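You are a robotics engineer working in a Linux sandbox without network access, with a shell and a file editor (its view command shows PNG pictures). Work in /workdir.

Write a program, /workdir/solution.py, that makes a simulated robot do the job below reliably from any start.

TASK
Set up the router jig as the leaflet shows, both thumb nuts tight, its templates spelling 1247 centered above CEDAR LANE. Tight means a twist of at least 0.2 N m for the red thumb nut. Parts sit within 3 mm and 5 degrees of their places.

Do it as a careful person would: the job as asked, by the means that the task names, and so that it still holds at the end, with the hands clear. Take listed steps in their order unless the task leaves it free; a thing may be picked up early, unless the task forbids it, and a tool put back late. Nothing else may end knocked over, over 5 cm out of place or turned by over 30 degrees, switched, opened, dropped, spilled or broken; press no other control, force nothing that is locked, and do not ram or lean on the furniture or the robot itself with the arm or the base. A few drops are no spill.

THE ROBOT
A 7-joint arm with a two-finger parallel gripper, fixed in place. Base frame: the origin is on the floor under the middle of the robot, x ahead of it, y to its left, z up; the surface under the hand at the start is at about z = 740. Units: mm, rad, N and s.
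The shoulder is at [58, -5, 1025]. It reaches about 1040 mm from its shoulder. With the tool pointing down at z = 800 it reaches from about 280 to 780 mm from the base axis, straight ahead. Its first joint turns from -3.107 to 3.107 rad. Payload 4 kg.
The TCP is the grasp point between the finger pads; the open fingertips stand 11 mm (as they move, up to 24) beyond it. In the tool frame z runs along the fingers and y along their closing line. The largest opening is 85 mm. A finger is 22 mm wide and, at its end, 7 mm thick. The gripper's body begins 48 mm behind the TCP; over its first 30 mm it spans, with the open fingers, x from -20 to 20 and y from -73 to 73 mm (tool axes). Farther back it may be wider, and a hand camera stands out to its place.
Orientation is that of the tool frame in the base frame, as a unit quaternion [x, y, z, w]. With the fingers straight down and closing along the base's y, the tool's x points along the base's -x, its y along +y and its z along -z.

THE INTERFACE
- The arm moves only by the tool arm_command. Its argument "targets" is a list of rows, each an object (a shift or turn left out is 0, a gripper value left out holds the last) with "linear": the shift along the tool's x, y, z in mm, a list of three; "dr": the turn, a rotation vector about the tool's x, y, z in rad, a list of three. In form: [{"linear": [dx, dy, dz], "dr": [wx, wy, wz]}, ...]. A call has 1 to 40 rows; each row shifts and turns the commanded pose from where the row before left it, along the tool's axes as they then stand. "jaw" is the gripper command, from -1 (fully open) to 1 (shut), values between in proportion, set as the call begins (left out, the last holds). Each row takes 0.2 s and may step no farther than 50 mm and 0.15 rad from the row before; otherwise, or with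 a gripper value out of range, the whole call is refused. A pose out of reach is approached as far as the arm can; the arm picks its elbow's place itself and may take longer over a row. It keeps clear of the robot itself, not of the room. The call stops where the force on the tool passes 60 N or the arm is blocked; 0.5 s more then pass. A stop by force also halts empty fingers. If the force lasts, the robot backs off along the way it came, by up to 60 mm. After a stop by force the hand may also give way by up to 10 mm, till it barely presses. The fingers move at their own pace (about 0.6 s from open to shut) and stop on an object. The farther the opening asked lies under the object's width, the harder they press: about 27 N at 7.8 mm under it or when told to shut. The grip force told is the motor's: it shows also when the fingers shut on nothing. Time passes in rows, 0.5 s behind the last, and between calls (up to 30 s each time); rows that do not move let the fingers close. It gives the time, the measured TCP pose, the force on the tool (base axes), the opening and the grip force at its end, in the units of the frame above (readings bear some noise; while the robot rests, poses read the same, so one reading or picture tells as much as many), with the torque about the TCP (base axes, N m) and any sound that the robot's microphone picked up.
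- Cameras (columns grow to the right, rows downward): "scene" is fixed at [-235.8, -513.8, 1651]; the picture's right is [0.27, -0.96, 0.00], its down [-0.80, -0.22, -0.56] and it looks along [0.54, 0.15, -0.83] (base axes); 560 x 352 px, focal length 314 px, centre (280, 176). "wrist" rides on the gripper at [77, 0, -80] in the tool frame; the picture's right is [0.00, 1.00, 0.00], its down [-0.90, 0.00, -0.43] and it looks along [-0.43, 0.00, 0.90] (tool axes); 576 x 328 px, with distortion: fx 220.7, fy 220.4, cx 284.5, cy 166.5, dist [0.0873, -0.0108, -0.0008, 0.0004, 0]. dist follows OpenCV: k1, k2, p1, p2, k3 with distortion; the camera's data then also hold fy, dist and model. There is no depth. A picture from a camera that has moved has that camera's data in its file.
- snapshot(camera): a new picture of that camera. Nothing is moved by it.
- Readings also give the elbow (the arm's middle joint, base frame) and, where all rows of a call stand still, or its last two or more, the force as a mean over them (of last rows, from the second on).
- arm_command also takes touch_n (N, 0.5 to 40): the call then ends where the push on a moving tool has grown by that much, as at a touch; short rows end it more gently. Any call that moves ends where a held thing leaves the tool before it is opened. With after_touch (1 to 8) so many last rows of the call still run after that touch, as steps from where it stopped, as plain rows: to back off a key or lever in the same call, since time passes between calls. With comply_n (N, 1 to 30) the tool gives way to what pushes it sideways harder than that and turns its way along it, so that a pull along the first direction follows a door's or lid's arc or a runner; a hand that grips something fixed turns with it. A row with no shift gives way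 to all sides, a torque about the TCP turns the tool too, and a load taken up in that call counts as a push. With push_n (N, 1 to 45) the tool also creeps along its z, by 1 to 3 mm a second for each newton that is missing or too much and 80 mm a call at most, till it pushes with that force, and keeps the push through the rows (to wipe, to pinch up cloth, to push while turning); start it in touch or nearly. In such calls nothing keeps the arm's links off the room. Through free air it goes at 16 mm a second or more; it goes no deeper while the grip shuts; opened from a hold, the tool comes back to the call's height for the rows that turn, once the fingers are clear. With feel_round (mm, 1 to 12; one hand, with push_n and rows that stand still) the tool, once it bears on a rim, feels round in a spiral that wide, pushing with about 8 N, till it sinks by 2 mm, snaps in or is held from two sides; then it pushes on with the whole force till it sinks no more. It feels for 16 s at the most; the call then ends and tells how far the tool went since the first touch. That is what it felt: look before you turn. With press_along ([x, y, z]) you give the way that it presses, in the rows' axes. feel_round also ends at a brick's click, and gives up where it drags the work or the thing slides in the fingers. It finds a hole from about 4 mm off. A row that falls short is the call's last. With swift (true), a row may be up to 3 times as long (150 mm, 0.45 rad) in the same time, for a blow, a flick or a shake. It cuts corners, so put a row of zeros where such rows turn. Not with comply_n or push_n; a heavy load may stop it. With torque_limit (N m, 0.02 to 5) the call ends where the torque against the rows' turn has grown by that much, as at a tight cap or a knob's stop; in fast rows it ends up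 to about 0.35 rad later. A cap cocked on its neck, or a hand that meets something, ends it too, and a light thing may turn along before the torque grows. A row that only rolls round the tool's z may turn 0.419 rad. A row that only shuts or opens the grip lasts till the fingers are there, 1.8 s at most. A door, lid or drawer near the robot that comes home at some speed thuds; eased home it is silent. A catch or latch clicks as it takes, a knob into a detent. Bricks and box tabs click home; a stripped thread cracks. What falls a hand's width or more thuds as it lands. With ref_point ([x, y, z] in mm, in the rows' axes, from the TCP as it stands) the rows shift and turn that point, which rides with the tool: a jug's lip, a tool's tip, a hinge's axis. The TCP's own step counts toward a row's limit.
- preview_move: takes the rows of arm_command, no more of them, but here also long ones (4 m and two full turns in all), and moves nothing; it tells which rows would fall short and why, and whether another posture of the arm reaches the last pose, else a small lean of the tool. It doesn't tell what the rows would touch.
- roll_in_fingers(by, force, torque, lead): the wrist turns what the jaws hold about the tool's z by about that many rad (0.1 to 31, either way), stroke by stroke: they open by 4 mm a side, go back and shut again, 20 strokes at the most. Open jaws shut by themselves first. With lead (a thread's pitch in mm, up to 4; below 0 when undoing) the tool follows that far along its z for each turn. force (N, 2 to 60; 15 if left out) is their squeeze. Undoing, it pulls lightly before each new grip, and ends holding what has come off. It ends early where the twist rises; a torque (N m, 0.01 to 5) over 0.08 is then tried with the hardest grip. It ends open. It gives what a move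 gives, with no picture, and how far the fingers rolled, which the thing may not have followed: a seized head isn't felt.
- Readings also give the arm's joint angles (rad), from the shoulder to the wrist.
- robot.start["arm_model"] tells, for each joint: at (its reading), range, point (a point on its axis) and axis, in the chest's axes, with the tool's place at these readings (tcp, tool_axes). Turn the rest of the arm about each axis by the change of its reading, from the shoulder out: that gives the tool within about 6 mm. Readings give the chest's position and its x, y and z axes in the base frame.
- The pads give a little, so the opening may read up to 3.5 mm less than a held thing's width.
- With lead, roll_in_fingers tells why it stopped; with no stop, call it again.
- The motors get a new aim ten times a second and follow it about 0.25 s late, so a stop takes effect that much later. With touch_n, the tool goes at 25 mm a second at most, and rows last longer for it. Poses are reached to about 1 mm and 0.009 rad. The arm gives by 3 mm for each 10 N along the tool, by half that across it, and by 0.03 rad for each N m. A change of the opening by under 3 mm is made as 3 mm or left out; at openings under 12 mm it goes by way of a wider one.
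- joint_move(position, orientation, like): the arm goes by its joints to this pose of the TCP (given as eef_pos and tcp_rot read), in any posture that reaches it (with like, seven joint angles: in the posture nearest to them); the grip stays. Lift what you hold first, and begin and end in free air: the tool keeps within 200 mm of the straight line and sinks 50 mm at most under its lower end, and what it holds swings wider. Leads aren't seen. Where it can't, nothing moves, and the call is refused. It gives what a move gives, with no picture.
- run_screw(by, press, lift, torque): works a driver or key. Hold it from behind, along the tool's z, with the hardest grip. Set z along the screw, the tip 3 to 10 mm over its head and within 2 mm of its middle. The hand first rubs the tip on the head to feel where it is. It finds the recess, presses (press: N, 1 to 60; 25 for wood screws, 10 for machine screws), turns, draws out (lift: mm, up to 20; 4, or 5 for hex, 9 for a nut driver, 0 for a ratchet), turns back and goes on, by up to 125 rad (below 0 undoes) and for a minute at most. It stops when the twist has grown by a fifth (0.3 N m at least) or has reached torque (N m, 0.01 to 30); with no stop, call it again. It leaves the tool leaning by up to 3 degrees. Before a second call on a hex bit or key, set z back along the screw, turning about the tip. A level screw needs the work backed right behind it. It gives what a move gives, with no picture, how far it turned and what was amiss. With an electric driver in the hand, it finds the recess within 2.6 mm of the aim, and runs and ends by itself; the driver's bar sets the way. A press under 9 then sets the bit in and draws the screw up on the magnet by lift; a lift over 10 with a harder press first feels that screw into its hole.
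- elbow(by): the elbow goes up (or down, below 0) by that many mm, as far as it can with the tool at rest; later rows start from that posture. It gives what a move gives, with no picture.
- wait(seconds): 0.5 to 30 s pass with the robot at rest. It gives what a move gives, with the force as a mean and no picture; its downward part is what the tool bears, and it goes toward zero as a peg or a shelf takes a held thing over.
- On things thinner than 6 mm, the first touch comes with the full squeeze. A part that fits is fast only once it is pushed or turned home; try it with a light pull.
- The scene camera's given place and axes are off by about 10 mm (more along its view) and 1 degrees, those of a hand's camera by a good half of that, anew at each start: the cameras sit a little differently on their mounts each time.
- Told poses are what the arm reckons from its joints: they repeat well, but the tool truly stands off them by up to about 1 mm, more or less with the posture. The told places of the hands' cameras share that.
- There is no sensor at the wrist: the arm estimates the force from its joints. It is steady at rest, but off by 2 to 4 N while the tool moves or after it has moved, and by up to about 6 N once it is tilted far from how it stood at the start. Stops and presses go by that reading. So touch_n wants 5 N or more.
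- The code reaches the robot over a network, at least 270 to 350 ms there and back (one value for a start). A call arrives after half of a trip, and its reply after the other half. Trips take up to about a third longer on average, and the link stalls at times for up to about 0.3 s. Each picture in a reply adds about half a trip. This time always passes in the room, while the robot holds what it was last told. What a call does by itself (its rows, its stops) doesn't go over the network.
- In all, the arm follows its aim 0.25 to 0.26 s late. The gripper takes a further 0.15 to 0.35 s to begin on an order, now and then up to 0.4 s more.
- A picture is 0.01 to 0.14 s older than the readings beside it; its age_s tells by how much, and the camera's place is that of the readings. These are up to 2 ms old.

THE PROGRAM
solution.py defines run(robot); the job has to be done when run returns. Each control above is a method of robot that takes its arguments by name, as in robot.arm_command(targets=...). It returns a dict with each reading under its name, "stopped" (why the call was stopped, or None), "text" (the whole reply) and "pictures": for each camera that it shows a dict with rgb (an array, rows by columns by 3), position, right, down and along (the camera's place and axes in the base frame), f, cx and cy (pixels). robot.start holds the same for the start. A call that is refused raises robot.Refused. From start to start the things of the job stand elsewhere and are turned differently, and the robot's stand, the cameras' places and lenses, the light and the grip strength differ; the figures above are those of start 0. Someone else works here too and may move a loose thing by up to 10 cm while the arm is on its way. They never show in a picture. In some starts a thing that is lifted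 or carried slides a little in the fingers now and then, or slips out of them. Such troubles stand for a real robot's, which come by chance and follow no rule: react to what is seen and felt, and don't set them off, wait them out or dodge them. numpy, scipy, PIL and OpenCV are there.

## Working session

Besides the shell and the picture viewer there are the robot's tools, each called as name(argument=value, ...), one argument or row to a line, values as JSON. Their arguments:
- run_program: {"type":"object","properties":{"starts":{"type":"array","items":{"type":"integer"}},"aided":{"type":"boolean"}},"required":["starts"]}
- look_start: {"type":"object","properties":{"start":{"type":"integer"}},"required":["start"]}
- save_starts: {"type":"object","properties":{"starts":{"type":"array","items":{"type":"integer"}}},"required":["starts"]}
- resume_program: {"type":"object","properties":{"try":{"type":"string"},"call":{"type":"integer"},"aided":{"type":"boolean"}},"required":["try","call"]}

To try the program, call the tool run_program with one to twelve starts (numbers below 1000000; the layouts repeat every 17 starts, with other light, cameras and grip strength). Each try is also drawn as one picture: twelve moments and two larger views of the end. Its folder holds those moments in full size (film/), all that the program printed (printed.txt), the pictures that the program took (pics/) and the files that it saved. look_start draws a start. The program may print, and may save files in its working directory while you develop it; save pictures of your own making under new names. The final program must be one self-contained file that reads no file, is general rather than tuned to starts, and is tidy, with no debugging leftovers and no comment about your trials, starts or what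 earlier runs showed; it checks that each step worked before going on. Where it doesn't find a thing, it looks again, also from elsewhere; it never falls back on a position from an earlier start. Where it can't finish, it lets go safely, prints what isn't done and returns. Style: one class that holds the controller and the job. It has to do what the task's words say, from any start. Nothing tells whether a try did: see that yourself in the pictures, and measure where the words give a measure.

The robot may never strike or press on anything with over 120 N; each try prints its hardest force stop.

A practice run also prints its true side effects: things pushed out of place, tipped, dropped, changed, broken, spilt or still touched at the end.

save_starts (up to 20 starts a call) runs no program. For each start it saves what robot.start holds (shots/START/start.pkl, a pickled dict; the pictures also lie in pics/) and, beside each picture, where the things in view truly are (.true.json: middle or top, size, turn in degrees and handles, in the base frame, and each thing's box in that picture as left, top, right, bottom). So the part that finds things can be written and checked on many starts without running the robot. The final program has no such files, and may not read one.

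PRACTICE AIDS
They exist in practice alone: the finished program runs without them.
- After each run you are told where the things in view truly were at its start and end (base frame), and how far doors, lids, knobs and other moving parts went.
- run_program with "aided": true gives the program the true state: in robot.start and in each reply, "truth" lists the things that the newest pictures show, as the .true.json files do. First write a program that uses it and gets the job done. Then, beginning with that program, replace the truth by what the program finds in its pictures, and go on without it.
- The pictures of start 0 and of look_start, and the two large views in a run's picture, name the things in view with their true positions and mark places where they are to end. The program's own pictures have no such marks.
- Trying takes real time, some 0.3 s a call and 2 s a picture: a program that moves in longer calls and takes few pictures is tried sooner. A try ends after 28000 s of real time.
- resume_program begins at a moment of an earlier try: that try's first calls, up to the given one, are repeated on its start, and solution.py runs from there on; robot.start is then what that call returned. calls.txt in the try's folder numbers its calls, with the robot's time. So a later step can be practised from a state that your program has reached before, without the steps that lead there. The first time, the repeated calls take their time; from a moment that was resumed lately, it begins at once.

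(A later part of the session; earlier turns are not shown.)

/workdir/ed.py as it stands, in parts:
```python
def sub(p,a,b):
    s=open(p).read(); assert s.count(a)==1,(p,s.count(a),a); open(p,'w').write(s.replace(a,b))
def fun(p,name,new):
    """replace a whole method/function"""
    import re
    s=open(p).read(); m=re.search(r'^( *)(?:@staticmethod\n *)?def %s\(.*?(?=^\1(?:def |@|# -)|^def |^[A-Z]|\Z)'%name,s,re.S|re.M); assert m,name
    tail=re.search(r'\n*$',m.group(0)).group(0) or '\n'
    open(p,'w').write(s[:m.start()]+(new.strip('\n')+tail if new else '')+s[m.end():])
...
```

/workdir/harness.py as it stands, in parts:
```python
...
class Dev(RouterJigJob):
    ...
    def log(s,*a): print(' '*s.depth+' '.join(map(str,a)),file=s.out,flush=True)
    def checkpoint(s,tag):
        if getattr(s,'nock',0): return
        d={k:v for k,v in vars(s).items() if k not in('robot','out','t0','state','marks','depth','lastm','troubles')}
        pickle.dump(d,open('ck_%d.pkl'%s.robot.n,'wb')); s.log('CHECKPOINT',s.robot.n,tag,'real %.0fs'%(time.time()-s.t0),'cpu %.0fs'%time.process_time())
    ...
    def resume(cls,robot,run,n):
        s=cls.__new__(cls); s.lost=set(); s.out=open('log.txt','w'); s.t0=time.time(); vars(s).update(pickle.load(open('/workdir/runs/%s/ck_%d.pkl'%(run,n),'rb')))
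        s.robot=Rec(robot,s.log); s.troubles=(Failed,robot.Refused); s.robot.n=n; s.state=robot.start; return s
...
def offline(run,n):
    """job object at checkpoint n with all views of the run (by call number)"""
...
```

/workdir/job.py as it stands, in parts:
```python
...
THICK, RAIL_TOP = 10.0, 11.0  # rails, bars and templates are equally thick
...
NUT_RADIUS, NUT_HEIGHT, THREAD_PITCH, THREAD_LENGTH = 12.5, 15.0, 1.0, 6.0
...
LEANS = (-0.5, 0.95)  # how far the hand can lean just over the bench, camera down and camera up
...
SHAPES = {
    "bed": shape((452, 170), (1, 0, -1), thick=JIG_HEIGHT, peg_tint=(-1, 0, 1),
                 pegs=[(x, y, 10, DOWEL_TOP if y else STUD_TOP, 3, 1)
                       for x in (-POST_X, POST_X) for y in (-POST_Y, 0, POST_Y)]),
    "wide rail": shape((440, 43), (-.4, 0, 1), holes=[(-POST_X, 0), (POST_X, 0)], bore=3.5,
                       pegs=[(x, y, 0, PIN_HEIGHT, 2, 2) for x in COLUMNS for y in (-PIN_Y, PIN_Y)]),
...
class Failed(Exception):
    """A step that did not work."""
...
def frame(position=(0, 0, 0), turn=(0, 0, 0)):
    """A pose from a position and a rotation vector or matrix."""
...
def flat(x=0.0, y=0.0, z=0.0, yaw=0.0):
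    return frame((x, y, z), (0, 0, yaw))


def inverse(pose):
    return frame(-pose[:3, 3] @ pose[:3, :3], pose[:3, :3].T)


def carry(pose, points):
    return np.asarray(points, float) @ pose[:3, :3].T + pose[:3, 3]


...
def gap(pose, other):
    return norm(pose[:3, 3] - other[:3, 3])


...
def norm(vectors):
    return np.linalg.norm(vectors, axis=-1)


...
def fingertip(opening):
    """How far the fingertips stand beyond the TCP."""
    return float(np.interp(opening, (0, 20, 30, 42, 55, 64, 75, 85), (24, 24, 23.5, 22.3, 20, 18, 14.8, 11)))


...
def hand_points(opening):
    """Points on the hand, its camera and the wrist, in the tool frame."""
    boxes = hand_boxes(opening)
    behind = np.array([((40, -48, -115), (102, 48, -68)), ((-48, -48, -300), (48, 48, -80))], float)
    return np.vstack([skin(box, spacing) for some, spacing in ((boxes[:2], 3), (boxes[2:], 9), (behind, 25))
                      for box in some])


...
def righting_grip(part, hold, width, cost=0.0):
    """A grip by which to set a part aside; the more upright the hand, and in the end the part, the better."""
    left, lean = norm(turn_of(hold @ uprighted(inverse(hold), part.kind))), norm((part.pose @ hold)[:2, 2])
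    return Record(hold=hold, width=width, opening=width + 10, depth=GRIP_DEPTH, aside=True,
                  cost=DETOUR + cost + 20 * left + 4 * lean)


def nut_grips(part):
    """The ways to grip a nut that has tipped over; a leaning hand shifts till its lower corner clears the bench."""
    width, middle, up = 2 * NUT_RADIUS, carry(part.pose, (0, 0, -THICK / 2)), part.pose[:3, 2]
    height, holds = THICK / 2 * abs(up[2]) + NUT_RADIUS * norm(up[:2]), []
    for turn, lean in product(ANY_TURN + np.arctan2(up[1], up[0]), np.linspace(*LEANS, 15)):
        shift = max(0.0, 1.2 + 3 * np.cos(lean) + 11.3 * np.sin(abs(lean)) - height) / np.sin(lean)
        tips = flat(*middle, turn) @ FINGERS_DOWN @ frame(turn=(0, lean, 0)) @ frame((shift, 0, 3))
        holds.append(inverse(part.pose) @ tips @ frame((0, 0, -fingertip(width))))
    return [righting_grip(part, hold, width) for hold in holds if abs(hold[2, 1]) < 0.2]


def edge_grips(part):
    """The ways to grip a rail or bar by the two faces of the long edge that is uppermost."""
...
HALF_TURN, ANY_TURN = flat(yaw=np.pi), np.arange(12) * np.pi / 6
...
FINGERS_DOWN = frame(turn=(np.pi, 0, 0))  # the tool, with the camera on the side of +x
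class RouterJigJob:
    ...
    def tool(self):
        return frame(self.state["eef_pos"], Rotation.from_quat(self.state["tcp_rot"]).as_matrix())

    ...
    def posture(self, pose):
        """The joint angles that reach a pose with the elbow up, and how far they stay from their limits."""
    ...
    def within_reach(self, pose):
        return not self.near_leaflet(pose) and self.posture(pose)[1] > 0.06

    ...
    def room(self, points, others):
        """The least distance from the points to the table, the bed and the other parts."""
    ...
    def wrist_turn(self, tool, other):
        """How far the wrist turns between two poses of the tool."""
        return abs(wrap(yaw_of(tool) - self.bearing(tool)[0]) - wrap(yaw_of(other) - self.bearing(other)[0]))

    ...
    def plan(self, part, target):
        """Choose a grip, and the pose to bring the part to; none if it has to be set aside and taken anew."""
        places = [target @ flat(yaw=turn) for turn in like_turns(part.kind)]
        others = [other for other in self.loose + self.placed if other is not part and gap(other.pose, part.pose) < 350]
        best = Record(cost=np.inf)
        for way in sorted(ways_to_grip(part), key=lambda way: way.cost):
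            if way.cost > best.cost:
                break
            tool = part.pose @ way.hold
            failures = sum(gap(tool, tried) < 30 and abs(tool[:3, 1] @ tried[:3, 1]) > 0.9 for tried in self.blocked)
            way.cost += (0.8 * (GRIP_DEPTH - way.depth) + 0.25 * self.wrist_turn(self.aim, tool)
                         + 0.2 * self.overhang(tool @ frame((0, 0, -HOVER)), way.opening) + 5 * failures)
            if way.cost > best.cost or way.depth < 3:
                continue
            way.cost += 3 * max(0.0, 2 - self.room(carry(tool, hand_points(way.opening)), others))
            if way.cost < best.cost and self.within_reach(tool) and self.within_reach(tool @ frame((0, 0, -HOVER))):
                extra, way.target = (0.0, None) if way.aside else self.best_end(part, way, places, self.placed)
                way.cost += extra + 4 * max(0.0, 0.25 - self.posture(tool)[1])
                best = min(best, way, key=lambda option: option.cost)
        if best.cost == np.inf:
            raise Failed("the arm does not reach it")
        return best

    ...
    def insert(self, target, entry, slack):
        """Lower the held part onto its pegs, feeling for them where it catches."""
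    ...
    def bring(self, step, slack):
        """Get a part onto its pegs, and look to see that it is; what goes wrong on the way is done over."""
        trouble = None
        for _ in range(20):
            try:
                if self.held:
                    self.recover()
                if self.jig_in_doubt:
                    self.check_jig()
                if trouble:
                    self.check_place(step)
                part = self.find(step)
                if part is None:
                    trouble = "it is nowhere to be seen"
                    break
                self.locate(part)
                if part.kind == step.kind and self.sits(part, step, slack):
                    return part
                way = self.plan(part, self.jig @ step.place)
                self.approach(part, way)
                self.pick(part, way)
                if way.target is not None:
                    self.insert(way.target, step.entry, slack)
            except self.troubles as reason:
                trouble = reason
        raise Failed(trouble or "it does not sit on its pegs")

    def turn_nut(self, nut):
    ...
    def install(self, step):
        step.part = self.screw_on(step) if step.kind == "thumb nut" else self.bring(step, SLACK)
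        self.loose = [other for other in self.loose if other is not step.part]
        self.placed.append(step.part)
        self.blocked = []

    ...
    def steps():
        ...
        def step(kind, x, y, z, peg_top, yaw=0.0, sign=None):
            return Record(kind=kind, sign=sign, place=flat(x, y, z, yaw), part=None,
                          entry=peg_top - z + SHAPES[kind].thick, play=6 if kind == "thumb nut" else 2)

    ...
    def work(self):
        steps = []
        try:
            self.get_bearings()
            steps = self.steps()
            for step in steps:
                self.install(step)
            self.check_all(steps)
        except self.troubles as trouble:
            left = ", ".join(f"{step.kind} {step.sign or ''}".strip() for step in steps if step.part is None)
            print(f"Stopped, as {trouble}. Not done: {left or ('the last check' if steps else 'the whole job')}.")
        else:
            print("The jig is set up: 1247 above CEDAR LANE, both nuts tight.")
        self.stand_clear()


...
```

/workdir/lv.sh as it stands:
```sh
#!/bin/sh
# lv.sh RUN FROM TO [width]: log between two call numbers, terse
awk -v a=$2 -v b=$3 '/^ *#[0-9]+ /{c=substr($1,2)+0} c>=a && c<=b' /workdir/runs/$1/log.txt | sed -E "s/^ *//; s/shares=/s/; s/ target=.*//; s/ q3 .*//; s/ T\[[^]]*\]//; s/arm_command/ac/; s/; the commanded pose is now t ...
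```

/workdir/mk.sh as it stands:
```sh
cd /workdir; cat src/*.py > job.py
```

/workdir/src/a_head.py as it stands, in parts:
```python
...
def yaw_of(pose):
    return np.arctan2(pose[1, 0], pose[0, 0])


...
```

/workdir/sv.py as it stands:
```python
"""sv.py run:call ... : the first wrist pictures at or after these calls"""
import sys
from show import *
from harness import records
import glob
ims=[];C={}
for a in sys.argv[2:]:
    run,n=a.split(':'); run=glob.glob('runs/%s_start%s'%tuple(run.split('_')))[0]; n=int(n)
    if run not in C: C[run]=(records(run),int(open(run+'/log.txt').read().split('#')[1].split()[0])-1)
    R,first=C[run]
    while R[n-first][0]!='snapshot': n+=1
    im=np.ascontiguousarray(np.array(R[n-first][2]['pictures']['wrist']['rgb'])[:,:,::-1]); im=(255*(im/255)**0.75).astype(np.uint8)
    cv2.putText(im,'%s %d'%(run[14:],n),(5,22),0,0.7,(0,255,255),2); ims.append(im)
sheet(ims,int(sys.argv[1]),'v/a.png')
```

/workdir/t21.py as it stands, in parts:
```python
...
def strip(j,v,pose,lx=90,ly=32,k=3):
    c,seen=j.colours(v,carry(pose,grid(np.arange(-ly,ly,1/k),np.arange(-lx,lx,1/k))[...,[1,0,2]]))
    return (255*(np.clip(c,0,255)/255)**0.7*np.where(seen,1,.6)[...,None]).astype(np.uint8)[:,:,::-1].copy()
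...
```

```bash
cd /workdir; ./lv.sh 038_start315 195 240 | cut -c1-200 | head -70
```

```text
#195 482s ac[1] {jaw: 1.0} -> [506.9, -263.5, 858.3] F[0.9, 0.3, -0.8] w0.0
DROP thumb nut None (-260.57 16.81 62.56 yaw 92.17 pitch -0.00 roll -0.00) v 42
FAILED in insert : dropped on purpose
> recover []
> look_around [<thumb nut (507.24 -263.78 841.59 y-42.90 t0.11)>]
#196 484s ac[5] {jaw: -1.0} -> [501.8, -190.2, 1005.8] F[0.4, 0.0, -1.9] w85.3
#198 486s ac[3]  -> [456.9, -268.3, 1005.8] F[-0.9, -0.7, -0.1] w85.3
< find  <thumb nut (516.45 -270.10 752.10 y-100.15 t39.11)> 
#200 495s joint_move  -> [507.4, -267.3, 838.9] F[-0.2, 0.3, -0.4] w85.3
#202 497s ac[3]  -> [552.9, -190.6, 839.0] F[-0.2, 1.0, -0.5] w85.3
< locate   (-245.13 22.88 -21.90 yaw 29.52 pitch 42.20 roll 0.19)
< plan  <hold=(-17.02 0.06 6.87 y-0.21 t124.91) opening=35.00 depth=8.50 cost=27.61> 
#204 500s ac[1]  -> [553.2, -190.0, 850.8] F[0.5, 0.5, -0.9] w85.3
#205 502s ac[6] {jaw: 0.18} -> [520.3, -254.3, 812.2] F[-0.2, 0.0, 0.1] w34.7
< fit thumb nut <(515.41 -270.49 756.84 y-105.50 t42.20) score=0.77 s[0.   1.   0.77]> 
#207 504s ac[2] {touch_n: 12.0} -> [518.6, -259.5, 790.0] F[-1.3, 1.2, 0.5] w34.7
#208 506s ac[6] {touch_n: 6.0} -> [518.2, -261.1, 779.9] F[-1.2, 1.5, 1.5] w34.7
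TEXT stopped in row 6: TOUCH
#209 507s ac[1]  -> [518.4, -261.1, 781.1] F[-0.5, 1.3, -0.5] w34.7
< find  <thumb nut (515.41 -270.49 756.84 y-105.50 t42.20)> 
#210 509s ac[4]  -> [518.4, -261.0, 851.1] F[-0.4, 1.2, -0.9] w34.7
#211 511s ac[5] {jaw: -1.0} -> [556.5, -192.8, 838.7] F[0.3, 0.7, 0.7] w85.3
#213 513s ac[3]  -> [509.6, -269.7, 838.3] F[-0.8, 1.8, -0.1] w85.3
< locate   (-245.22 23.17 -21.92 yaw 30.83 pitch 42.39 roll 0.64)
< plan  <hold=(-17.06 0.21 6.82 y-0.70 t124.71) opening=35.00 depth=8.50 cost=32.97> 
#215 516s ac[1]  -> [509.8, -269.4, 850.6] F[-0.4, 2.9, 0.1] w85.3
#216 518s ac[4] {jaw: 0.18} -> [520.3, -254.5, 811.7] F[-1.2, 0.2, 0.0] w35.4
< fit thumb nut <(515.75 -270.67 756.81 y-104.19 t42.40) score=0.68 s[0.   1.   0.68]> 
#218 520s ac[2] {touch_n: 12.0} -> [518.2, -260.1, 789.7] F[-1.3, 1.4, -0.8] w35.4
#219 522s ac[6] {touch_n: 6.0} -> [518.5, -261.6, 779.8] F[-1.1, 2.4, 1.2] w35.4
TEXT stopped in row 6: TOUCH
#220 523s ac[1]  -> [518.4, -261.8, 781.3] F[-0.9, 1.7, -0.5] w35.4
< find  <thumb nut (515.75 -270.67 756.81 y-104.19 t42.40)> 
#221 525s ac[4]  -> [518.5, -260.8, 851.0] F[-1.0, 0.4, -2.0] w35.4
#222 527s ac[5] {jaw: -1.0} -> [555.5, -191.9, 839.1] F[-0.7, 1.2, -1.0] w84.7
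#224 529s ac[3]  -> [508.6, -268.4, 838.8] F[-0.9, 0.7, -0.8] w84.7
< locate   (-245.36 22.89 -21.86 yaw 28.68 pitch 42.22 roll -0.44)
< plan  <hold=(-17.02 -0.14 6.87 y0.48 t124.88) opening=35.00 depth=8.50 cost=37.01> 
#226 532s ac[1]  -> [508.5, -268.3, 850.7] F[-1.4, 1.5, -2.2] w84.7
#227 534s ac[4] {jaw: 0.18} -> [520.4, -254.3, 812.2] F[-1.0, 0.8, -0.2] w34.7
< fit thumb nut <(515.57 -270.50 756.74 y-106.35 t42.23) score=0.73 s[0.   1.   0.73]> 
#229 536s ac[2] {touch_n: 12.0} -> [517.9, -258.6, 789.6] F[-1.0, 0.9, 0.5] w34.7
#230 538s ac[6] {touch_n: 6.0} -> [518.9, -261.9, 779.9] F[-1.4, 1.7, 0.9] w34.7
TEXT stopped in row 6: TOUCH
#231 539s ac[1]  -> [518.9, -261.3, 781.2] F[-1.2, 1.0, 0.1] w34.7
< find  <thumb nut (515.57 -270.50 756.74 y-106.35 t42.23)> 
#232 540s ac[4]  -> [518.6, -261.3, 850.4] F[0.0, 2.0, -0.6] w34.7
#233 542s ac[5] {jaw: -1.0} -> [555.9, -191.3, 838.9] F[0.4, 0.9, 0.1] w85.3
#235 544s ac[3]  -> [510.8, -269.5, 838.7] F[-0.3, 0.8, -0.2] w85.3
< locate   (-245.31 23.02 -21.36 yaw 30.59 pitch 43.01 roll 0.95)
< plan  <hold=(-19.91 0.35 0.82 y-1.02 t106.28) opening=35.00 depth=8.50 cost=42.11> 
#237 548s ac[3]  -> [510.9, -269.6, 857.0] F[-0.2, 0.4, 0.2] w85.3
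#238 550s joint_move  -> [525.1, -237.0, 857.8] F[-0.4, 0.3, -0.5] w85.3
#239 552s ac[5] {jaw: 0.18} -> [525.4, -237.2, 806.1] F[-0.1, 1.9, 0.0] w35.4
< fit thumb nut <(515.47 -270.53 757.28 y-104.43 t43.03) score=0.94 s[0.   1.   0.94]> 
```

```bash
cd /workdir; python3 sv.py 2 038_315:201 038_315:206 038_319:219 038_319:224 038_316:343 038_316:350 038_320:331 038_320:338; ./lv.sh 038_start315 240 420 | grep -E "plan|locate|FAILED|TEXT" | cut -c1-130 | head -50
```

```text
TEXT stopped in row 6: TOUCH
FAILED in pick : the fingers did not close on it
< locate   (-245.45 30.45 -21.62 yaw 42.57 pitch 45.21 roll -0.06)
< plan  <hold=(-17.62 -0.02 5.96 y0.06 t121.89) opening=35.00 depth=8.50 cost=51.94> 
TEXT stopped in row 6: TOUCH
< locate   (-245.17 30.28 -21.89 yaw 43.37 pitch 45.47 roll 0.11)
< plan  <hold=(-17.67 0.03 5.88 y-0.11 t121.64) opening=35.00 depth=8.50 cost=58.21> 
TEXT stopped in row 3: TOUCH
< locate   (-245.39 30.46 -21.38 yaw 43.23 pitch 45.12 roll 0.11)
< plan  <hold=(-18.64 0.04 4.11 y-0.11 t116.05) opening=35.00 depth=8.50 cost=62.37> 
TEXT stopped in row 6: TOUCH
< locate   (-245.36 30.30 -21.45 yaw 43.21 pitch 45.23 roll 0.12)
< plan  <hold=(-17.62 0.04 5.96 y-0.12 t121.87) opening=35.00 depth=8.50 cost=67.47> 
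TEXT stopped in row 3: TOUCH
< locate   (-245.32 30.32 -21.71 yaw 44.29 pitch 45.13 roll 0.10)
< plan  <hold=(-18.64 0.03 4.11 y-0.10 t116.04) opening=35.00 depth=8.50 cost=73.38> 
TEXT stopped in row 7: TOUCH
< locate   (-245.57 30.40 -21.77 yaw 44.09 pitch 45.90 roll 0.48)
< plan  <hold=(-17.75 0.14 5.75 y-0.46 t121.21) opening=35.00 depth=8.50 cost=77.27> 
TEXT stopped in row 3: TOUCH
< locate   (-245.42 30.36 -21.93 yaw 43.46 pitch 45.44 roll 0.30)
< plan  <hold=(-17.66 0.09 5.89 y-0.30 t121.67) opening=35.00 depth=8.50 cost=82.46> 
TEXT stopped in row 3: TOUCH
< locate   (-245.44 30.33 -22.34 yaw 43.74 pitch 44.98 roll 0.37)
< plan  <hold=(-17.57 0.11 6.03 y-0.37 t122.12) opening=35.00 depth=8.50 cost=88.63> 
TEXT stopped in row 5: TOUCH
< locate   (-245.30 30.32 -21.94 yaw 43.46 pitch 44.73 roll 0.32)
< plan  <hold=(-17.52 0.10 6.11 y-0.32 t122.37) opening=35.00 depth=8.50 cost=92.52> 
TEXT stopped in row 3: TOUCH
< locate   (-245.36 30.09 -22.10 yaw 43.59 pitch 44.79 roll -0.02)
< plan  <hold=(-17.54 -0.01 6.09 y0.02 t122.31) opening=35.00 depth=8.50 cost=97.87> 
TEXT stopped in row 3: TOUCH
< locate   (-245.48 30.25 -21.86 yaw 43.98 pitch 45.50 roll 0.35)
< plan  <hold=(-17.67 0.11 5.87 y-0.35 t121.61) opening=35.00 depth=8.50 cost=102.50> 
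TEXT stopped in row 3: TOUCH
< locate   (-245.29 30.42 -21.41 yaw 42.31 pitch 44.82 roll -0.08)
< plan  <hold=(-17.54 -0.02 6.08 y0.08 t122.29) opening=35.00 depth=8.50 cost=107.11> 
TEXT stopped in row 5: TOUCH
< locate   (-245.28 30.38 -21.75 yaw 43.23 pitch 45.17 roll -0.29)
< plan  <hold=(-17.61 -0.09 5.97 y0.29 t121.93) opening=35.00 depth=8.50 cost=113.14> 
TEXT stopped in row 3: TOUCH
< locate   (-245.30 30.34 -21.12 yaw 43.64 pitch 45.04 roll 0.29)
< plan  <hold=(-18.63 0.09 4.14 y-0.29 t116.13) opening=35.00 depth=8.50 cost=116.58> 
TEXT stopped in row 6: TOUCH
< locate   (-245.38 30.40 -21.96 yaw 43.51 pitch 44.93 roll -0.09)
< plan  <hold=(-17.56 -0.03 6.05 y0.09 t122.17) opening=35.00 depth=8.50 cost=122.79> 
TEXT stopped in row 3: TOUCH
FAILED in install : the fingers met something
```

View /workdir/v/a.png

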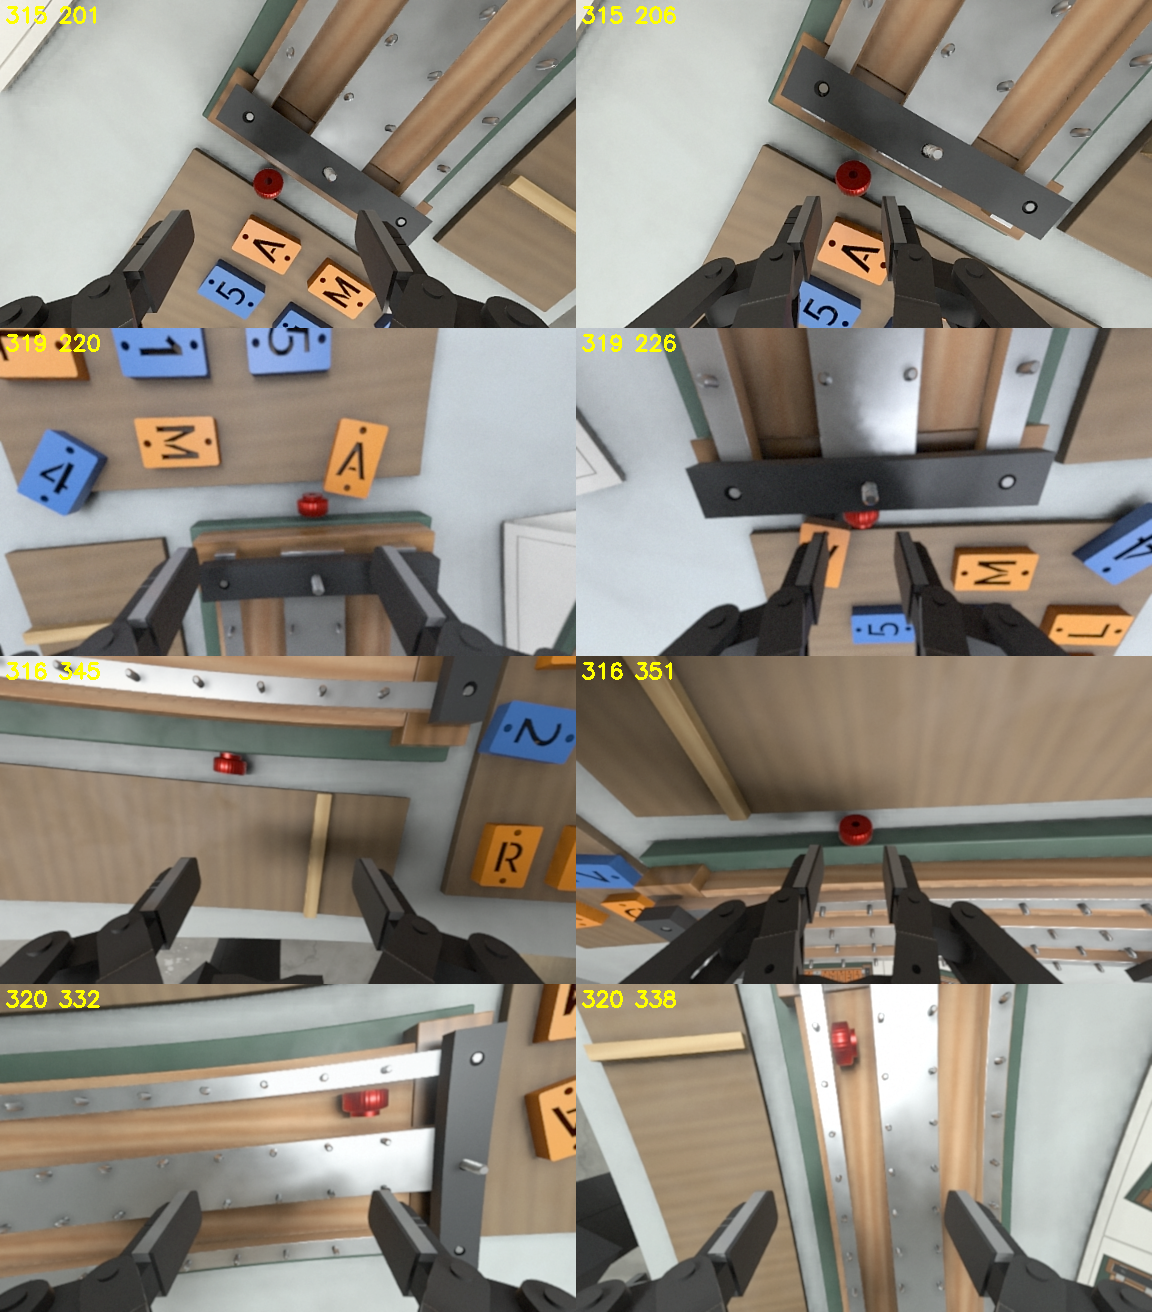

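```bash
cd /workdir; cp -r src src_v4; cp job.py job_v4.py; cat > /tmp/e.py <<'X'
import sys; sys.path.insert(0,'/workdir')
from ed import *
fun(H,'nut_grips','''def nut_grips(part):
    """The ways to grip a nut that has tipped over; a leaning hand shifts till its lower corner clears the bench."""
    width, middle, up = 2 * NUT_RADIUS, carry(part.pose, (0, 0, -THICK / 2)), part.pose[:3, 2]
    height, ways = THICK / 2 * abs(up[2]) + NUT_RADIUS * norm(up[:2]), []
    for turn, lean, aside in product(ANY_TURN + np.arctan2(up[1], up[0]), np.linspace(*LEANS, 15), range(-9, 10, 3)):
        shift = np.sign(lean) * max(aside, 11.3 + (1.2 + 3 * np.cos(lean) - height) / np.sin(abs(lean)))
        tips = flat(*middle, turn) @ FINGERS_DOWN @ frame(turn=(0, lean, 0)) @ frame((shift, 0, 3))
        hold = inverse(part.pose) @ tips @ frame((0, 0, -fingertip(width)))
        if abs(hold[2, 1]) < 0.55:
            ways.append(righting_grip(part, hold, width, 0.5 * abs(aside) + 40 * max(0.0, abs(hold[2, 1]) - 0.15)))
    return ways
''')
sub(J,'''            failures = sum(gap(tool, tried) < 30 and abs(tool[:3, 1] @ tried[:3, 1]) > 0.9 for tried in self.blocked)
''','''            failures = sum(gap(tool, tried) < near and abs(tool[:3, 1] @ tried[:3, 1]) > 0.9
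                           for tried, near in product(self.blocked, (4, 30)))
''')
X
python3 /tmp/e.py; sh mk.sh; cat ed.py; for r in 315 319 316 320; do grep -h CHECKPOINT runs/038_start$r/log.txt | tail -3; done
cat > t60.py <<'X'
from harness import *
import sys,re
for run,n in (('038_start315',195),('038_start319',213),('038_start316',338),('038_start320',326)):
    j,V=offline(run,n)
    L=open('runs/%s/log.txt'%run).read().split('#%d '%n)[1]
    v=[float(x) for x in re.findall(r'-?[\d.]+',L.split('< locate')[1].split('\n')[0])]
    pose=j.jig@frame(v[:3],Rotation.from_euler('ZYX',v[3:6],degrees=True).as_matrix())
    part=Record(kind='thumb nut',sign=None,pose=pose); j.held=None; j.blocked=[]
    print(run,v)
    for k in range(6):
        t=time.time(); way=j.plan(part,j.jig@flat(205,0,36)); tool=part.pose@way.hold
        pts=carry(tool,hand_points(way.opening)); g=inverse(way.hold)
        print('  cost %.1f lean %.2f skew %.2f nut in tool %s room %.1f low %.1f  %.1fs'%(way.cost,np.arcsin(tool[2,0]),way.hold[2,1],carry(g,(0,0,-5)),j.room(pts,j.loose+j.placed),pts[:,2].min()-j.table,time.time()-t))
        j.blocked.append(tool)
X
python3 t60.py
```

```text
def sub(p,a,b):
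    s=open(p).read(); assert s.count(a)==1,(p,s.count(a),a); open(p,'w').write(s.replace(a,b))
def fun(p,name,new):
    """replace a whole method/function"""
    import re
    s=open(p).read(); m=re.search(r'^( *)(?:@staticmethod\n *)?def %s\(.*?(?=^\1(?:def |@|# -)|^def |^[A-Z]|\Z)'%name,s,re.S|re.M); assert m,name
    tail=re.search(r'\n*$',m.group(0)).group(0) or '\n'
    open(p,'w').write(s[:m.start()]+(new.strip('\n')+tail if new else '')+s[m.end():])
V='src/c_vision.py'; M='src/d_move.py'; J='src/e_job.py'; H='src/a_head.py'; I='src/b_init.py'
 CHECKPOINT 192 insert [(471.07 -282.81 814.68 y-45.02 t0.00), 12.00] real 420s cpu 53s
  CHECKPOINT 193 drop real 422s cpu 53s
 CHECKPOINT 195 recover [] real 424s cpu 53s
 CHECKPOINT 210 insert [(577.58 -177.75 813.44 y-45.02 t0.01), 12.00] real 415s cpu 41s
  CHECKPOINT 211 drop real 417s cpu 41s
 CHECKPOINT 213 recover [] real 418s cpu 41s
 CHECKPOINT 335 insert [(284.11 -534.70 814.79 y-16.04 t0.03), 12.00] real 668s cpu 65s
  CHECKPOINT 336 drop real 670s cpu 65s
 CHECKPOINT 338 recover [] real 672s cpu 65s
 CHECKPOINT 323 insert [(612.56 -212.46 813.47 y45.00 t0.00), 12.00] real 650s cpu 58s
  CHECKPOINT 324 drop real 655s cpu 58s
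 CHECKPOINT 326 recover [] real 658s cpu 58s
038_start315 [-245.13, 22.88, -21.9, 29.52, 42.2, 0.19]
  cost 15.9 lean 0.02 skew -0.34 nut in tool [ 0.    0.   20.75] room 7.9 low 9.7  0.3s
  cost 18.8 lean 0.43 skew 0.00 nut in tool [ 8.22  0.   20.75] room 2.0 low 1.9  0.4s
  cost 21.7 lean 0.23 skew -0.34 nut in tool [ 0.    0.   20.75] room 10.4 low 7.4  0.5s
  cost 27.3 lean 0.12 skew 0.00 nut in tool [ 3.    0.   20.75] room -2.0 low 8.2  0.6s
  cost 28.3 lean -0.09 skew -0.34 nut in tool [-3.    0.   20.75] room 1.8 low 8.7  0.6s
  cost 33.1 lean 0.12 skew 0.00 nut in tool [ 9.    0.   20.75] room -1.3 low 7.4  0.7s
038_start319 [-236.31, 4.68, -24.67, 178.58, 83.75, -179.55]
  cost 34.6 lean -0.09 skew 0.00 nut in tool [ 0.    0.   20.75] room -2.3 low 9.5  0.4s
  cost 42.3 lean -0.29 skew 0.00 nut in tool [ 0.    0.   20.75] room -4.3 low 7.3  0.6s
  cost 48.7 lean 0.12 skew 0.00 nut in tool [ 0.    0.   20.75] room -2.2 low 9.1  0.8s
  cost 54.6 lean -0.09 skew 0.00 nut in tool [ 0.    0.   20.75] room -2.3 low 9.5  0.9s
  cost 62.3 lean -0.29 skew 0.00 nut in tool [ 0.    0.   20.75] room -4.3 low 7.3  1.0s
  cost 62.7 lean 0.02 skew 0.50 nut in tool [ 9.    0.   20.75] room -4.9 low 10.1  1.0s
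038_start316 [61.79, -110.87, -27.26, 83.77, 88.57, 178.85]
  cost 20.3 lean -0.29 skew 0.00 nut in tool [-6.   -0.   20.75] room 2.9 low 3.3  0.2s
  cost 30.3 lean -0.29 skew 0.00 nut in tool [-6.   -0.   20.75] room 2.9 low 3.3  0.3s
  cost 38.0 lean 0.43 skew 0.00 nut in tool [ 9.    0.   20.75] room 2.9 low -0.1  0.5s
  cost 45.3 lean -0.29 skew 0.00 nut in tool [-6.   -0.   20.75] room 2.9 low 3.3  0.6s
  cost 47.1 lean -0.40 skew 0.50 nut in tool [-9.   -0.   20.75] room -2.4 low 0.5  0.7s
  cost 51.7 lean -0.29 skew 0.00 nut in tool [-0.    0.   20.75] room -2.8 low 5.0  0.6s
038_start320 [-150.71, -50.28, 13.68, -108.09, 89.89, -4.39]
  cost 21.2 lean -0.50 skew 0.00 nut in tool [ 9.    0.   20.75] room 0.7 low 47.6  0.2s
  cost 30.6 lean -0.29 skew 0.00 nut in tool [ 9.    0.   20.75] room 0.3 low 47.8  0.3s
  cost 36.2 lean -0.50 skew 0.00 nut in tool [ 9.    0.   20.75] room 0.7 low 47.6  0.7s
  cost 37.3 lean -0.50 skew 0.50 nut in tool [ 9.   -0.   20.75] room -0.0 low 47.6  0.5s
  cost 42.3 lean 0.85 skew 0.00 nut in tool [-9.    0.   20.75] room -0.2 low 47.5  0.5s
  cost 42.6 lean -0.50 skew -0.50 nut in tool [ 9.    0.   20.75] room -1.9 low 47.6  0.6s
```

```bash
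cd /workdir; cat > /tmp/e.py <<'X'
import sys; sys.path.insert(0,'/workdir')
from ed import *
sub(J,'''            failures = sum(gap(tool, tried) < near and abs(tool[:3, 1] @ tried[:3, 1]) > 0.9
                           for tried, near in product(self.blocked, (4, 30)))
''','''            failures = sum(1 + (gap(tool, tried) + 15 * norm(tool[:3, 2] - tried[:3, 2]) < 4) for tried in self.blocked
                           if gap(tool, tried) < 30 and abs(tool[:3, 1] @ tried[:3, 1]) > 0.9)
''')
sub(J,'''            except self.troubles as reason:
                trouble = reason
        raise Failed(trouble or''','''            except self.troubles as reason:
                trouble = reason
                print(f"The {step.name} takes another try, as {reason}.")
        raise Failed(trouble or''')
sub(J,'''            return Record(kind=kind, sign=sign, place=flat(x, y, z, yaw), part=None,
''','''            return Record(kind=kind, sign=sign, name=f"{kind} {sign or ''}".strip(), place=flat(x, y, z, yaw), part=None,
''')
sub(J,'''", ".join(f"{step.kind} {step.sign or ''}".strip() for step in steps if step.part is None)''','''", ".join(step.name for step in steps if step.part is None)''')
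X
python3 /tmp/e.py; sh mk.sh; awk 'length>120' job.py; python3 t60.py
```

```text
            return Record(kind=kind, sign=sign, name=f"{kind} {sign or ''}".strip(), place=flat(x, y, z, yaw), part=None,
038_start315 [-245.13, 22.88, -21.9, 29.52, 42.2, 0.19]
  cost 15.9 lean 0.02 skew -0.34 nut in tool [ 0.    0.   20.75] room 7.9 low 9.7  0.3s
  cost 18.8 lean 0.43 skew 0.00 nut in tool [ 8.22  0.   20.75] room 2.0 low 1.9  0.4s
  cost 21.7 lean 0.23 skew -0.34 nut in tool [ 0.    0.   20.75] room 10.4 low 7.4  0.5s
  cost 27.2 lean 0.12 skew 0.34 nut in tool [-0.   -0.   20.75] room 3.6 low 8.5  0.6s
  cost 27.3 lean 0.12 skew 0.00 nut in tool [ 3.    0.   20.75] room -2.0 low 8.2  0.6s
  cost 33.1 lean 0.12 skew 0.00 nut in tool [ 9.    0.   20.75] room -1.3 low 7.4  0.6s
038_start319 [-236.31, 4.68, -24.67, 178.58, 83.75, -179.55]
  cost 34.6 lean -0.09 skew 0.00 nut in tool [ 0.    0.   20.75] room -2.3 low 9.5  0.5s
  cost 39.9 lean -0.40 skew 0.00 nut in tool [ 9.    0.   20.75] room -2.6 low 9.8  0.6s
  cost 46.7 lean -0.29 skew 0.00 nut in tool [ 3.    0.   20.75] room -3.6 low 8.2  0.8s
  cost 53.7 lean 0.12 skew 0.00 nut in tool [ 0.    0.   20.75] room -2.2 low 9.1  0.9s
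  cost 59.2 lean -0.50 skew 0.00 nut in tool [ 6.    0.   20.75] room -5.1 low 8.2  1.1s
  cost 62.7 lean 0.02 skew 0.50 nut in tool [ 9.    0.   20.75] room -4.9 low 10.1  1.0s
038_start316 [61.79, -110.87, -27.26, 83.77, 88.57, 178.85]
  cost 20.3 lean -0.29 skew 0.00 nut in tool [-6.   -0.   20.75] room 2.9 low 3.3  0.2s
  cost 30.3 lean -0.29 skew 0.00 nut in tool [-6.   -0.   20.75] room 2.9 low 3.3  0.3s
  cost 36.5 lean 0.43 skew 0.00 nut in tool [ 6.    0.   20.75] room 2.8 low 1.2  0.5s
  cost 45.3 lean -0.29 skew 0.00 nut in tool [-6.   -0.   20.75] room 2.9 low 3.3  0.6s
  cost 47.1 lean -0.40 skew 0.50 nut in tool [-9.   -0.   20.75] room -2.4 low 0.5  0.7s
  cost 51.2 lean 0.12 skew 0.00 nut in tool [ 6.   -0.   20.75] room 3.1 low 6.1  0.7s
038_start320 [-150.71, -50.28, 13.68, -108.09, 89.89, -4.39]
  cost 21.2 lean -0.50 skew 0.00 nut in tool [ 9.    0.   20.75] room 0.7 low 47.6  0.2s
  cost 30.6 lean -0.29 skew 0.00 nut in tool [ 9.    0.   20.75] room 0.3 low 47.8  0.3s
  cost 36.2 lean -0.50 skew 0.00 nut in tool [ 9.    0.   20.75] room 0.7 low 47.6  0.4s
  cost 37.3 lean -0.50 skew 0.50 nut in tool [ 9.   -0.   20.75] room -0.0 low 47.6  0.5s
  cost 42.3 lean 0.85 skew 0.00 nut in tool [-9.    0.   20.75] room -0.2 low 47.5  0.6s
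  cost 42.6 lean -0.50 skew -0.50 nut in tool [ 9.    0.   20.75] room -1.9 low 47.6  0.6s
```

```bash
cd /workdir; cat > t61.py <<'X'
from harness import *
import sys,re
for run,n in (('038_start316',338),):
    j,V=offline(run,n)
    L=open('runs/%s/log.txt'%run).read().split('#%d '%n)[1]
    v=[float(x) for x in re.findall(r'-?[\d.]+',L.split('< locate')[1].split('\n')[0])]
    pose=j.jig@frame(v[:3],Rotation.from_euler('ZYX',v[3:6],degrees=True).as_matrix())
    part=Record(kind='thumb nut',sign=None,pose=pose); j.held=None; j.blocked=[]
    out=[]
    for way in nut_grips(part):
        tool=part.pose@way.hold; pts=carry(tool,hand_points(way.opening)); g=inverse(way.hold); lean=np.arcsin(tool[2,0])
        if abs(way.hold[2,1])<.2 and abs(lean)<.35 and j.room(pts,j.loose+j.placed)>1: print('cost %.1f yaw %.0f lean %.2f shift %.1f room %.1f low %.1f wrist %.1f reach %s post %.2f'%(way.cost,np.degrees(yaw_of(inverse(j.jig)@tool)),lean,carry(g,(0,0,-5))[0],j.room(pts,j.loose+j.placed),pts[:,2].min()-j.table,j.wrist_turn(j.aim,tool),j.within_reach(tool),j.posture(tool)[1]))
X
python3 t61.py
```

```text
cost 20.7 yaw -95 lean -0.29 shift -9.0 room 5.4 low 2.4 wrist 4.2 reach True post 0.30
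cost 19.2 yaw -95 lean -0.29 shift -6.0 room 2.9 low 3.3 wrist 4.2 reach True post 0.31
cost 22.4 yaw -95 lean -0.19 shift -9.0 room 6.0 low 4.4 wrist 4.2 reach True post 0.06
cost 20.9 yaw -95 lean -0.19 shift -6.0 room 3.0 low 5.0 wrist 4.2 reach False post 0.06
cost 24.0 yaw -95 lean -0.09 shift -9.0 room 9.4 low 6.4 wrist 4.2 reach False post 0.00
cost 22.5 yaw -95 lean -0.09 shift -6.0 room 3.2 low 6.7 wrist 4.2 reach False post 0.00
cost 24.3 yaw -95 lean 0.02 shift -6.0 room 3.3 low 8.1 wrist 4.2 reach False post -0.02
cost 25.8 yaw -95 lean 0.02 shift -9.0 room 8.4 low 8.1 wrist 4.2 reach False post -0.02
cost 26.8 yaw -95 lean 0.12 shift -6.0 room 2.4 low 7.5 wrist 4.2 reach False post -0.03
cost 28.3 yaw -95 lean 0.12 shift -9.0 room 5.0 low 7.9 wrist 4.2 reach False post -0.03
cost 29.3 yaw -95 lean 0.22 shift -6.0 room 1.6 low 7.0 wrist 4.2 reach False post -0.04
cost 30.8 yaw -95 lean 0.22 shift -9.0 room 3.9 low 7.7 wrist 4.2 reach False post -0.04
cost 33.3 yaw -95 lean 0.33 shift -9.0 room 3.1 low 7.6 wrist 4.2 reach False post -0.04
cost 39.9 yaw 85 lean -0.29 shift 6.0 room 1.1 low 6.7 wrist 1.0 reach True post 0.98
cost 41.4 yaw 85 lean -0.29 shift 9.0 room 3.5 low 7.6 wrist 1.0 reach True post 0.97
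cost 37.4 yaw 85 lean -0.19 shift 6.0 room 1.8 low 7.2 wrist 1.0 reach True post 0.86
cost 38.9 yaw 85 lean -0.19 shift 9.0 room 4.2 low 7.8 wrist 1.0 reach True post 0.85
cost 35.0 yaw 85 lean -0.09 shift 6.0 room 2.7 low 7.7 wrist 1.0 reach True post 0.73
cost 36.5 yaw 85 lean -0.09 shift 9.0 room 5.4 low 8.0 wrist 1.0 reach True post 0.72
cost 34.1 yaw 85 lean 0.02 shift 9.0 room 8.8 low 7.8 wrist 1.0 reach True post 0.60
cost 32.6 yaw 85 lean 0.02 shift 6.0 room 3.4 low 7.9 wrist 1.0 reach True post 0.61
cost 32.5 yaw 85 lean 0.12 shift 9.0 room 8.7 low 5.7 wrist 1.0 reach True post 0.49
cost 31.0 yaw 85 lean 0.12 shift 6.0 room 3.1 low 6.1 wrist 1.0 reach True post 0.50
cost 30.8 yaw 85 lean 0.22 shift 9.0 room 5.9 low 3.7 wrist 1.0 reach True post 0.38
cost 29.3 yaw 85 lean 0.22 shift 6.0 room 3.0 low 4.4 wrist 1.0 reach True post 0.39
cost 29.1 yaw 85 lean 0.33 shift 9.0 room 4.8 low 1.8 wrist 1.0 reach True post 0.27
cost 27.6 yaw 85 lean 0.33 shift 6.0 room 2.9 low 2.7 wrist 1.0 reach True post 0.28
```

```bash
cd /workdir; cat > /tmp/e.py <<'X'
import sys; sys.path.insert(0,'/workdir')
from ed import *
sub(J,'''            failures = sum(1 + (gap(tool, tried) + 15 * norm(tool[:3, 2] - tried[:3, 2]) < 4) for tried in self.blocked
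                           if gap(tool, tried) < 30 and abs(tool[:3, 1] @ tried[:3, 1]) > 0.9)
''','''            failures = sum(3 if gap(tool, tried) + 15 * norm(tool[:3, 2] - tried[:3, 2]) < 4 else 1
                           for tried in self.blocked if gap(tool, tried) < 30 and abs(tool[:3, 1] @ tried[:3, 1]) > 0.9)
''')
sub(J,'''            return Record(kind=kind, sign=sign, name=f"{kind} {sign or ''}".strip(), place=flat(x, y, z, yaw), part=None,
                          entry=peg_top - z + SHAPES[kind].thick, play=6 if kind == "thumb nut" else 2)
''','''            return Record(kind=kind, sign=sign, name=f"{kind} {sign or ''}".strip(), place=flat(x, y, z, yaw),
                          entry=peg_top - z + SHAPES[kind].thick, play=6 if kind == "thumb nut" else 2, part=None)
''')
fun(H,'nut_grips','''def nut_grips(part):
    """The ways to grip a nut that has tipped over; a leaning hand shifts till its lower corner clears the bench."""
    width, middle, up = 2 * NUT_RADIUS, carry(part.pose, (0, 0, -THICK / 2)), part.pose[:3, 2]
    height, ways = THICK / 2 * abs(up[2]) + NUT_RADIUS * norm(up[:2]), []
    turns = ANY_TURN + np.arctan2(up[1], up[0])
    for turn, lean, aside, depth in product(turns, np.linspace(*LEANS, 15), range(-9, 10, 3), (3, 0)):
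        shift = np.sign(lean) * max(aside, 11.3 + (1.2 + depth * np.cos(lean) - height) / np.sin(abs(lean)))
        tips = flat(*middle, turn) @ FINGERS_DOWN @ frame(turn=(0, lean, 0)) @ frame((shift, 0, depth))
        hold = inverse(part.pose) @ tips @ frame((0, 0, -fingertip(width)))
        if abs(hold[2, 1]) < 0.55:
            ways.append(righting_grip(part, hold, width, abs(aside) / 2 + 3 - depth + 30 * hold[2, 1] ** 2))
    return ways
''')
X
python3 /tmp/e.py; sh mk.sh; awk 'length>120' job.py; sed -i 's/range(6)/range(9)/' t60.py; python3 t60.py
```

```text
038_start315 [-245.13, 22.88, -21.9, 29.52, 42.2, 0.19]
  cost 11.9 lean 0.02 skew -0.34 nut in tool [ 0.    0.   20.75] room 7.9 low 9.7  0.3s
  cost 17.7 lean 0.23 skew -0.34 nut in tool [ 0.    0.   20.75] room 10.4 low 7.4  0.8s
  cost 18.8 lean 0.43 skew 0.00 nut in tool [ 8.22  0.   20.75] room 2.0 low 1.9  0.9s
  cost 23.1 lean 0.12 skew 0.34 nut in tool [-0.   -0.   20.75] room 3.6 low 8.5  1.1s
  cost 27.3 lean 0.12 skew 0.00 nut in tool [ 3.    0.   20.75] room -2.0 low 8.2  1.2s
  cost 29.9 lean 0.02 skew -0.34 nut in tool [ 6.    0.   20.75] room 10.4 low 9.6  1.2s
  cost 33.1 lean 0.12 skew 0.00 nut in tool [ 9.    0.   20.75] room -1.3 low 7.4  1.3s
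  cost 35.3 lean 0.12 skew -0.34 nut in tool [ 0.   -0.   23.75] room 14.5 low 11.5  1.3s
  cost 35.8 lean 0.02 skew 0.34 nut in tool [ 0.    0.   23.75] room -5.1 low 12.7  1.3s
038_start319 [-236.31, 4.68, -24.67, 178.58, 83.75, -179.55]
  cost 34.6 lean -0.09 skew 0.00 nut in tool [ 0.    0.   20.75] room -2.3 low 9.5  1.1s
  cost 39.9 lean -0.40 skew 0.00 nut in tool [ 9.    0.   20.75] room -2.6 low 9.8  1.4s
  cost 46.7 lean -0.29 skew 0.00 nut in tool [ 3.    0.   20.75] room -3.6 low 8.2  1.6s
  cost 53.3 lean -0.50 skew 0.00 nut in tool [ 9.    0.   23.75] room -3.3 low 12.3  1.9s
  cost 53.9 lean -0.09 skew -0.50 nut in tool [ 6.   -0.   23.75] room -4.1 low 13.0  1.9s
  cost 54.9 lean -0.09 skew 0.50 nut in tool [ 3.    0.   23.75] room -5.0 low 12.7  1.8s
  cost 58.5 lean -0.29 skew 0.00 nut in tool [ 9.   -0.   23.75] room -2.2 low 12.8  1.9s
  cost 59.2 lean 0.02 skew -0.50 nut in tool [ 6.    0.   23.75] room -3.6 low 13.1  1.9s
  cost 60.2 lean -0.19 skew 0.50 nut in tool [ 9.    0.   23.75] room -4.7 low 13.0  1.9s
038_start316 [61.79, -110.87, -27.26, 83.77, 88.57, 178.85]
  cost 20.3 lean -0.29 skew 0.00 nut in tool [-6.   -0.   20.75] room 2.9 low 3.3  0.4s
  cost 29.8 lean -0.29 skew 0.00 nut in tool [-9.    0.   23.75] room 8.3 low 5.3  0.7s
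  cost 35.0 lean -0.29 skew 0.00 nut in tool [-3.    0.   23.75] room 0.9 low 7.0  0.9s
  cost 38.5 lean -0.50 skew 0.50 nut in tool [-9.   -0.   23.75] room -1.2 low 1.4  1.2s
  cost 41.5 lean 0.43 skew 0.00 nut in tool [ 6.    0.   20.75] room 2.8 low 1.2  1.1s
  cost 45.5 lean -0.40 skew 0.50 nut in tool [-9.    0.   23.75] room -1.3 low 3.3  1.3s
  cost 45.6 lean -0.50 skew -0.50 nut in tool [-0.    0.   23.75] room -5.2 low 5.7  1.1s
  cost 49.9 lean 0.43 skew 0.00 nut in tool [ 3.   -0.   23.75] room 1.4 low 5.1  1.4s
  cost 51.9 lean -0.29 skew 0.50 nut in tool [-9.   -0.   20.75] room -2.2 low 2.4  1.5s
038_start320 [-150.71, -50.28, 13.68, -108.09, 89.89, -4.39]
  cost 21.2 lean -0.50 skew 0.00 nut in tool [ 9.    0.   20.75] room 0.7 low 47.6  0.4s
  cost 29.8 lean -0.40 skew 0.00 nut in tool [ 9.    0.   23.75] room 1.0 low 50.4  0.8s
  cost 30.8 lean -0.50 skew 0.50 nut in tool [ 9.   -0.   20.75] room -0.0 low 47.6  0.8s
  cost 32.2 lean -0.50 skew -0.50 nut in tool [ 9.    0.   23.75] room 0.4 low 50.2  0.8s
  cost 35.6 lean -0.29 skew 0.00 nut in tool [ 9.    0.   20.75] room 0.3 low 47.8  0.8s
  cost 37.6 lean -0.40 skew 0.50 nut in tool [ 9.    0.   23.75] room 1.0 low 50.4  1.0s
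  cost 39.6 lean -0.40 skew -0.50 nut in tool [ 9.    0.   23.75] room 0.2 low 50.4  0.9s
  cost 41.7 lean -0.50 skew 0.00 nut in tool [ 6.    0.   23.75] room -0.7 low 48.8  0.9s
  cost 44.3 lean -0.50 skew 0.50 nut in tool [ 6.    0.   23.75] room -0.7 low 48.8  1.1s
```

```bash
cd /workdir; cat > solution.py <<'X'
import sys; sys.path.insert(0,'/workdir')
from harness import *
CASES={(506,-263):('038_start315',195)}
import re
def run(robot):
    p=np.array(robot.start['eef_pos'])
    for name,n in (('038_start315',195),('038_start319',213),('038_start316',338),('038_start320',326)):
        line=open('/workdir/runs/%s/log.txt'%name).read().split('#%d '%n)[1].split('\n')[0]
        if norm(np.array(eval(re.search(r'-> (\[.*?\])',line).group(1)))-p)<2: break
    j=Dev.resume(robot,name,n)
    steps=j.steps()
    todo=[s for s in steps if not any(gap(p.pose,j.jig@s.place)<8 and p.kind==s.kind for p in j.placed) and s.kind=='thumb nut']
    try: j.install(todo[0]); print('done',todo[0].name)
    except Exception: traceback.print_exc(file=j.out); traceback.print_exc(limit=-2)
    j.checkpoint('end')
X
```

```text
(no output)
```

resume_program(
  try="038_start315",
  call=195,
)

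```text
start 315: the program ran to its end; ended at 814 s after 78 calls; force stops 0; side effects: none; picture: runs/039_start315/film.png
truly, at the start (base frame, mm): router jig bed middle [326.0, -428.0, 775.0], turned -135.0 degrees; narrow pin rail middle [140.0, -270.0, 764.0], turned -134.0 degrees; wide pin rail middle [177.0, -305.0, 764.0], turned -134.0 degrees; narrow pin rail middle [214.0, -340.0, 764.0], turned -134.0 degrees; clamp bar middle [621.0, -221.0, 753.0], turned 135.0 degrees; clamp bar middle [174.0, -720.0, 752.0], turned 95.0 degrees; number one template middle [511.0, -111.0, 753.0], turned -135.0 degrees; number two template middle [51.0, -571.0, 753.0], turned -135.0 degrees; number four template middle [411.0, -96.0, 753.0], turned -135.0 degrees; number seven template middle [-33.0, -655.0, 753.0], turned -135.0 degrees; letter c template middle [-49.0, -555.0, 753.0], turned -135.0 degrees; letter e template middle [496.0, -11.0, 753.0], turned -135.0 degrees; letter d template middle [72.0, -788.0, 753.0], turned 41.0 degrees; letter a template middle [527.0, -212.0, 753.0], turned -135.0 degrees; letter r template middle [-31.0, -497.0, 753.0], turned 37.0 degrees; letter l template middle [417.0, -10.0, 751.0], turned -116.0 degrees
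truly, at the end (base frame, mm): router jig bed middle [326.0, -428.0, 775.0], turned -135.0 degrees; narrow pin rail middle [284.0, -385.0, 787.0], turned -135.0 degrees; wide pin rail middle [326.0, -428.0, 787.0], turned -135.0 degrees; narrow pin rail middle [368.0, -470.0, 787.0], turned -135.0 degrees; clamp bar middle [471.0, -283.0, 794.0], turned 45.0 degrees; clamp bar middle [182.0, -573.0, 794.0], turned -135.0 degrees; number one template middle [511.0, -111.0, 753.0], turned -135.0 degrees; number two template middle [51.0, -571.0, 753.0], turned -135.0 degrees; number four template middle [411.0, -96.0, 753.0], turned -135.0 degrees; number seven template middle [-33.0, -655.0, 753.0], turned -135.0 degrees; letter c template middle [-49.0, -555.0, 753.0], turned -135.0 degrees; letter e template middle [496.0, -11.0, 753.0], turned -135.0 degrees; letter d template middle [72.0, -788.0, 753.0], turned 41.0 degrees; letter a template middle [529.0, -210.0, 753.0], turned -130.0 degrees; letter r template middle [-31.0, -497.0, 753.0], turned 37.0 degrees; letter l template middle [417.0, -10.0, 751.0], turned -116.0 degrees
done thumb nut
```

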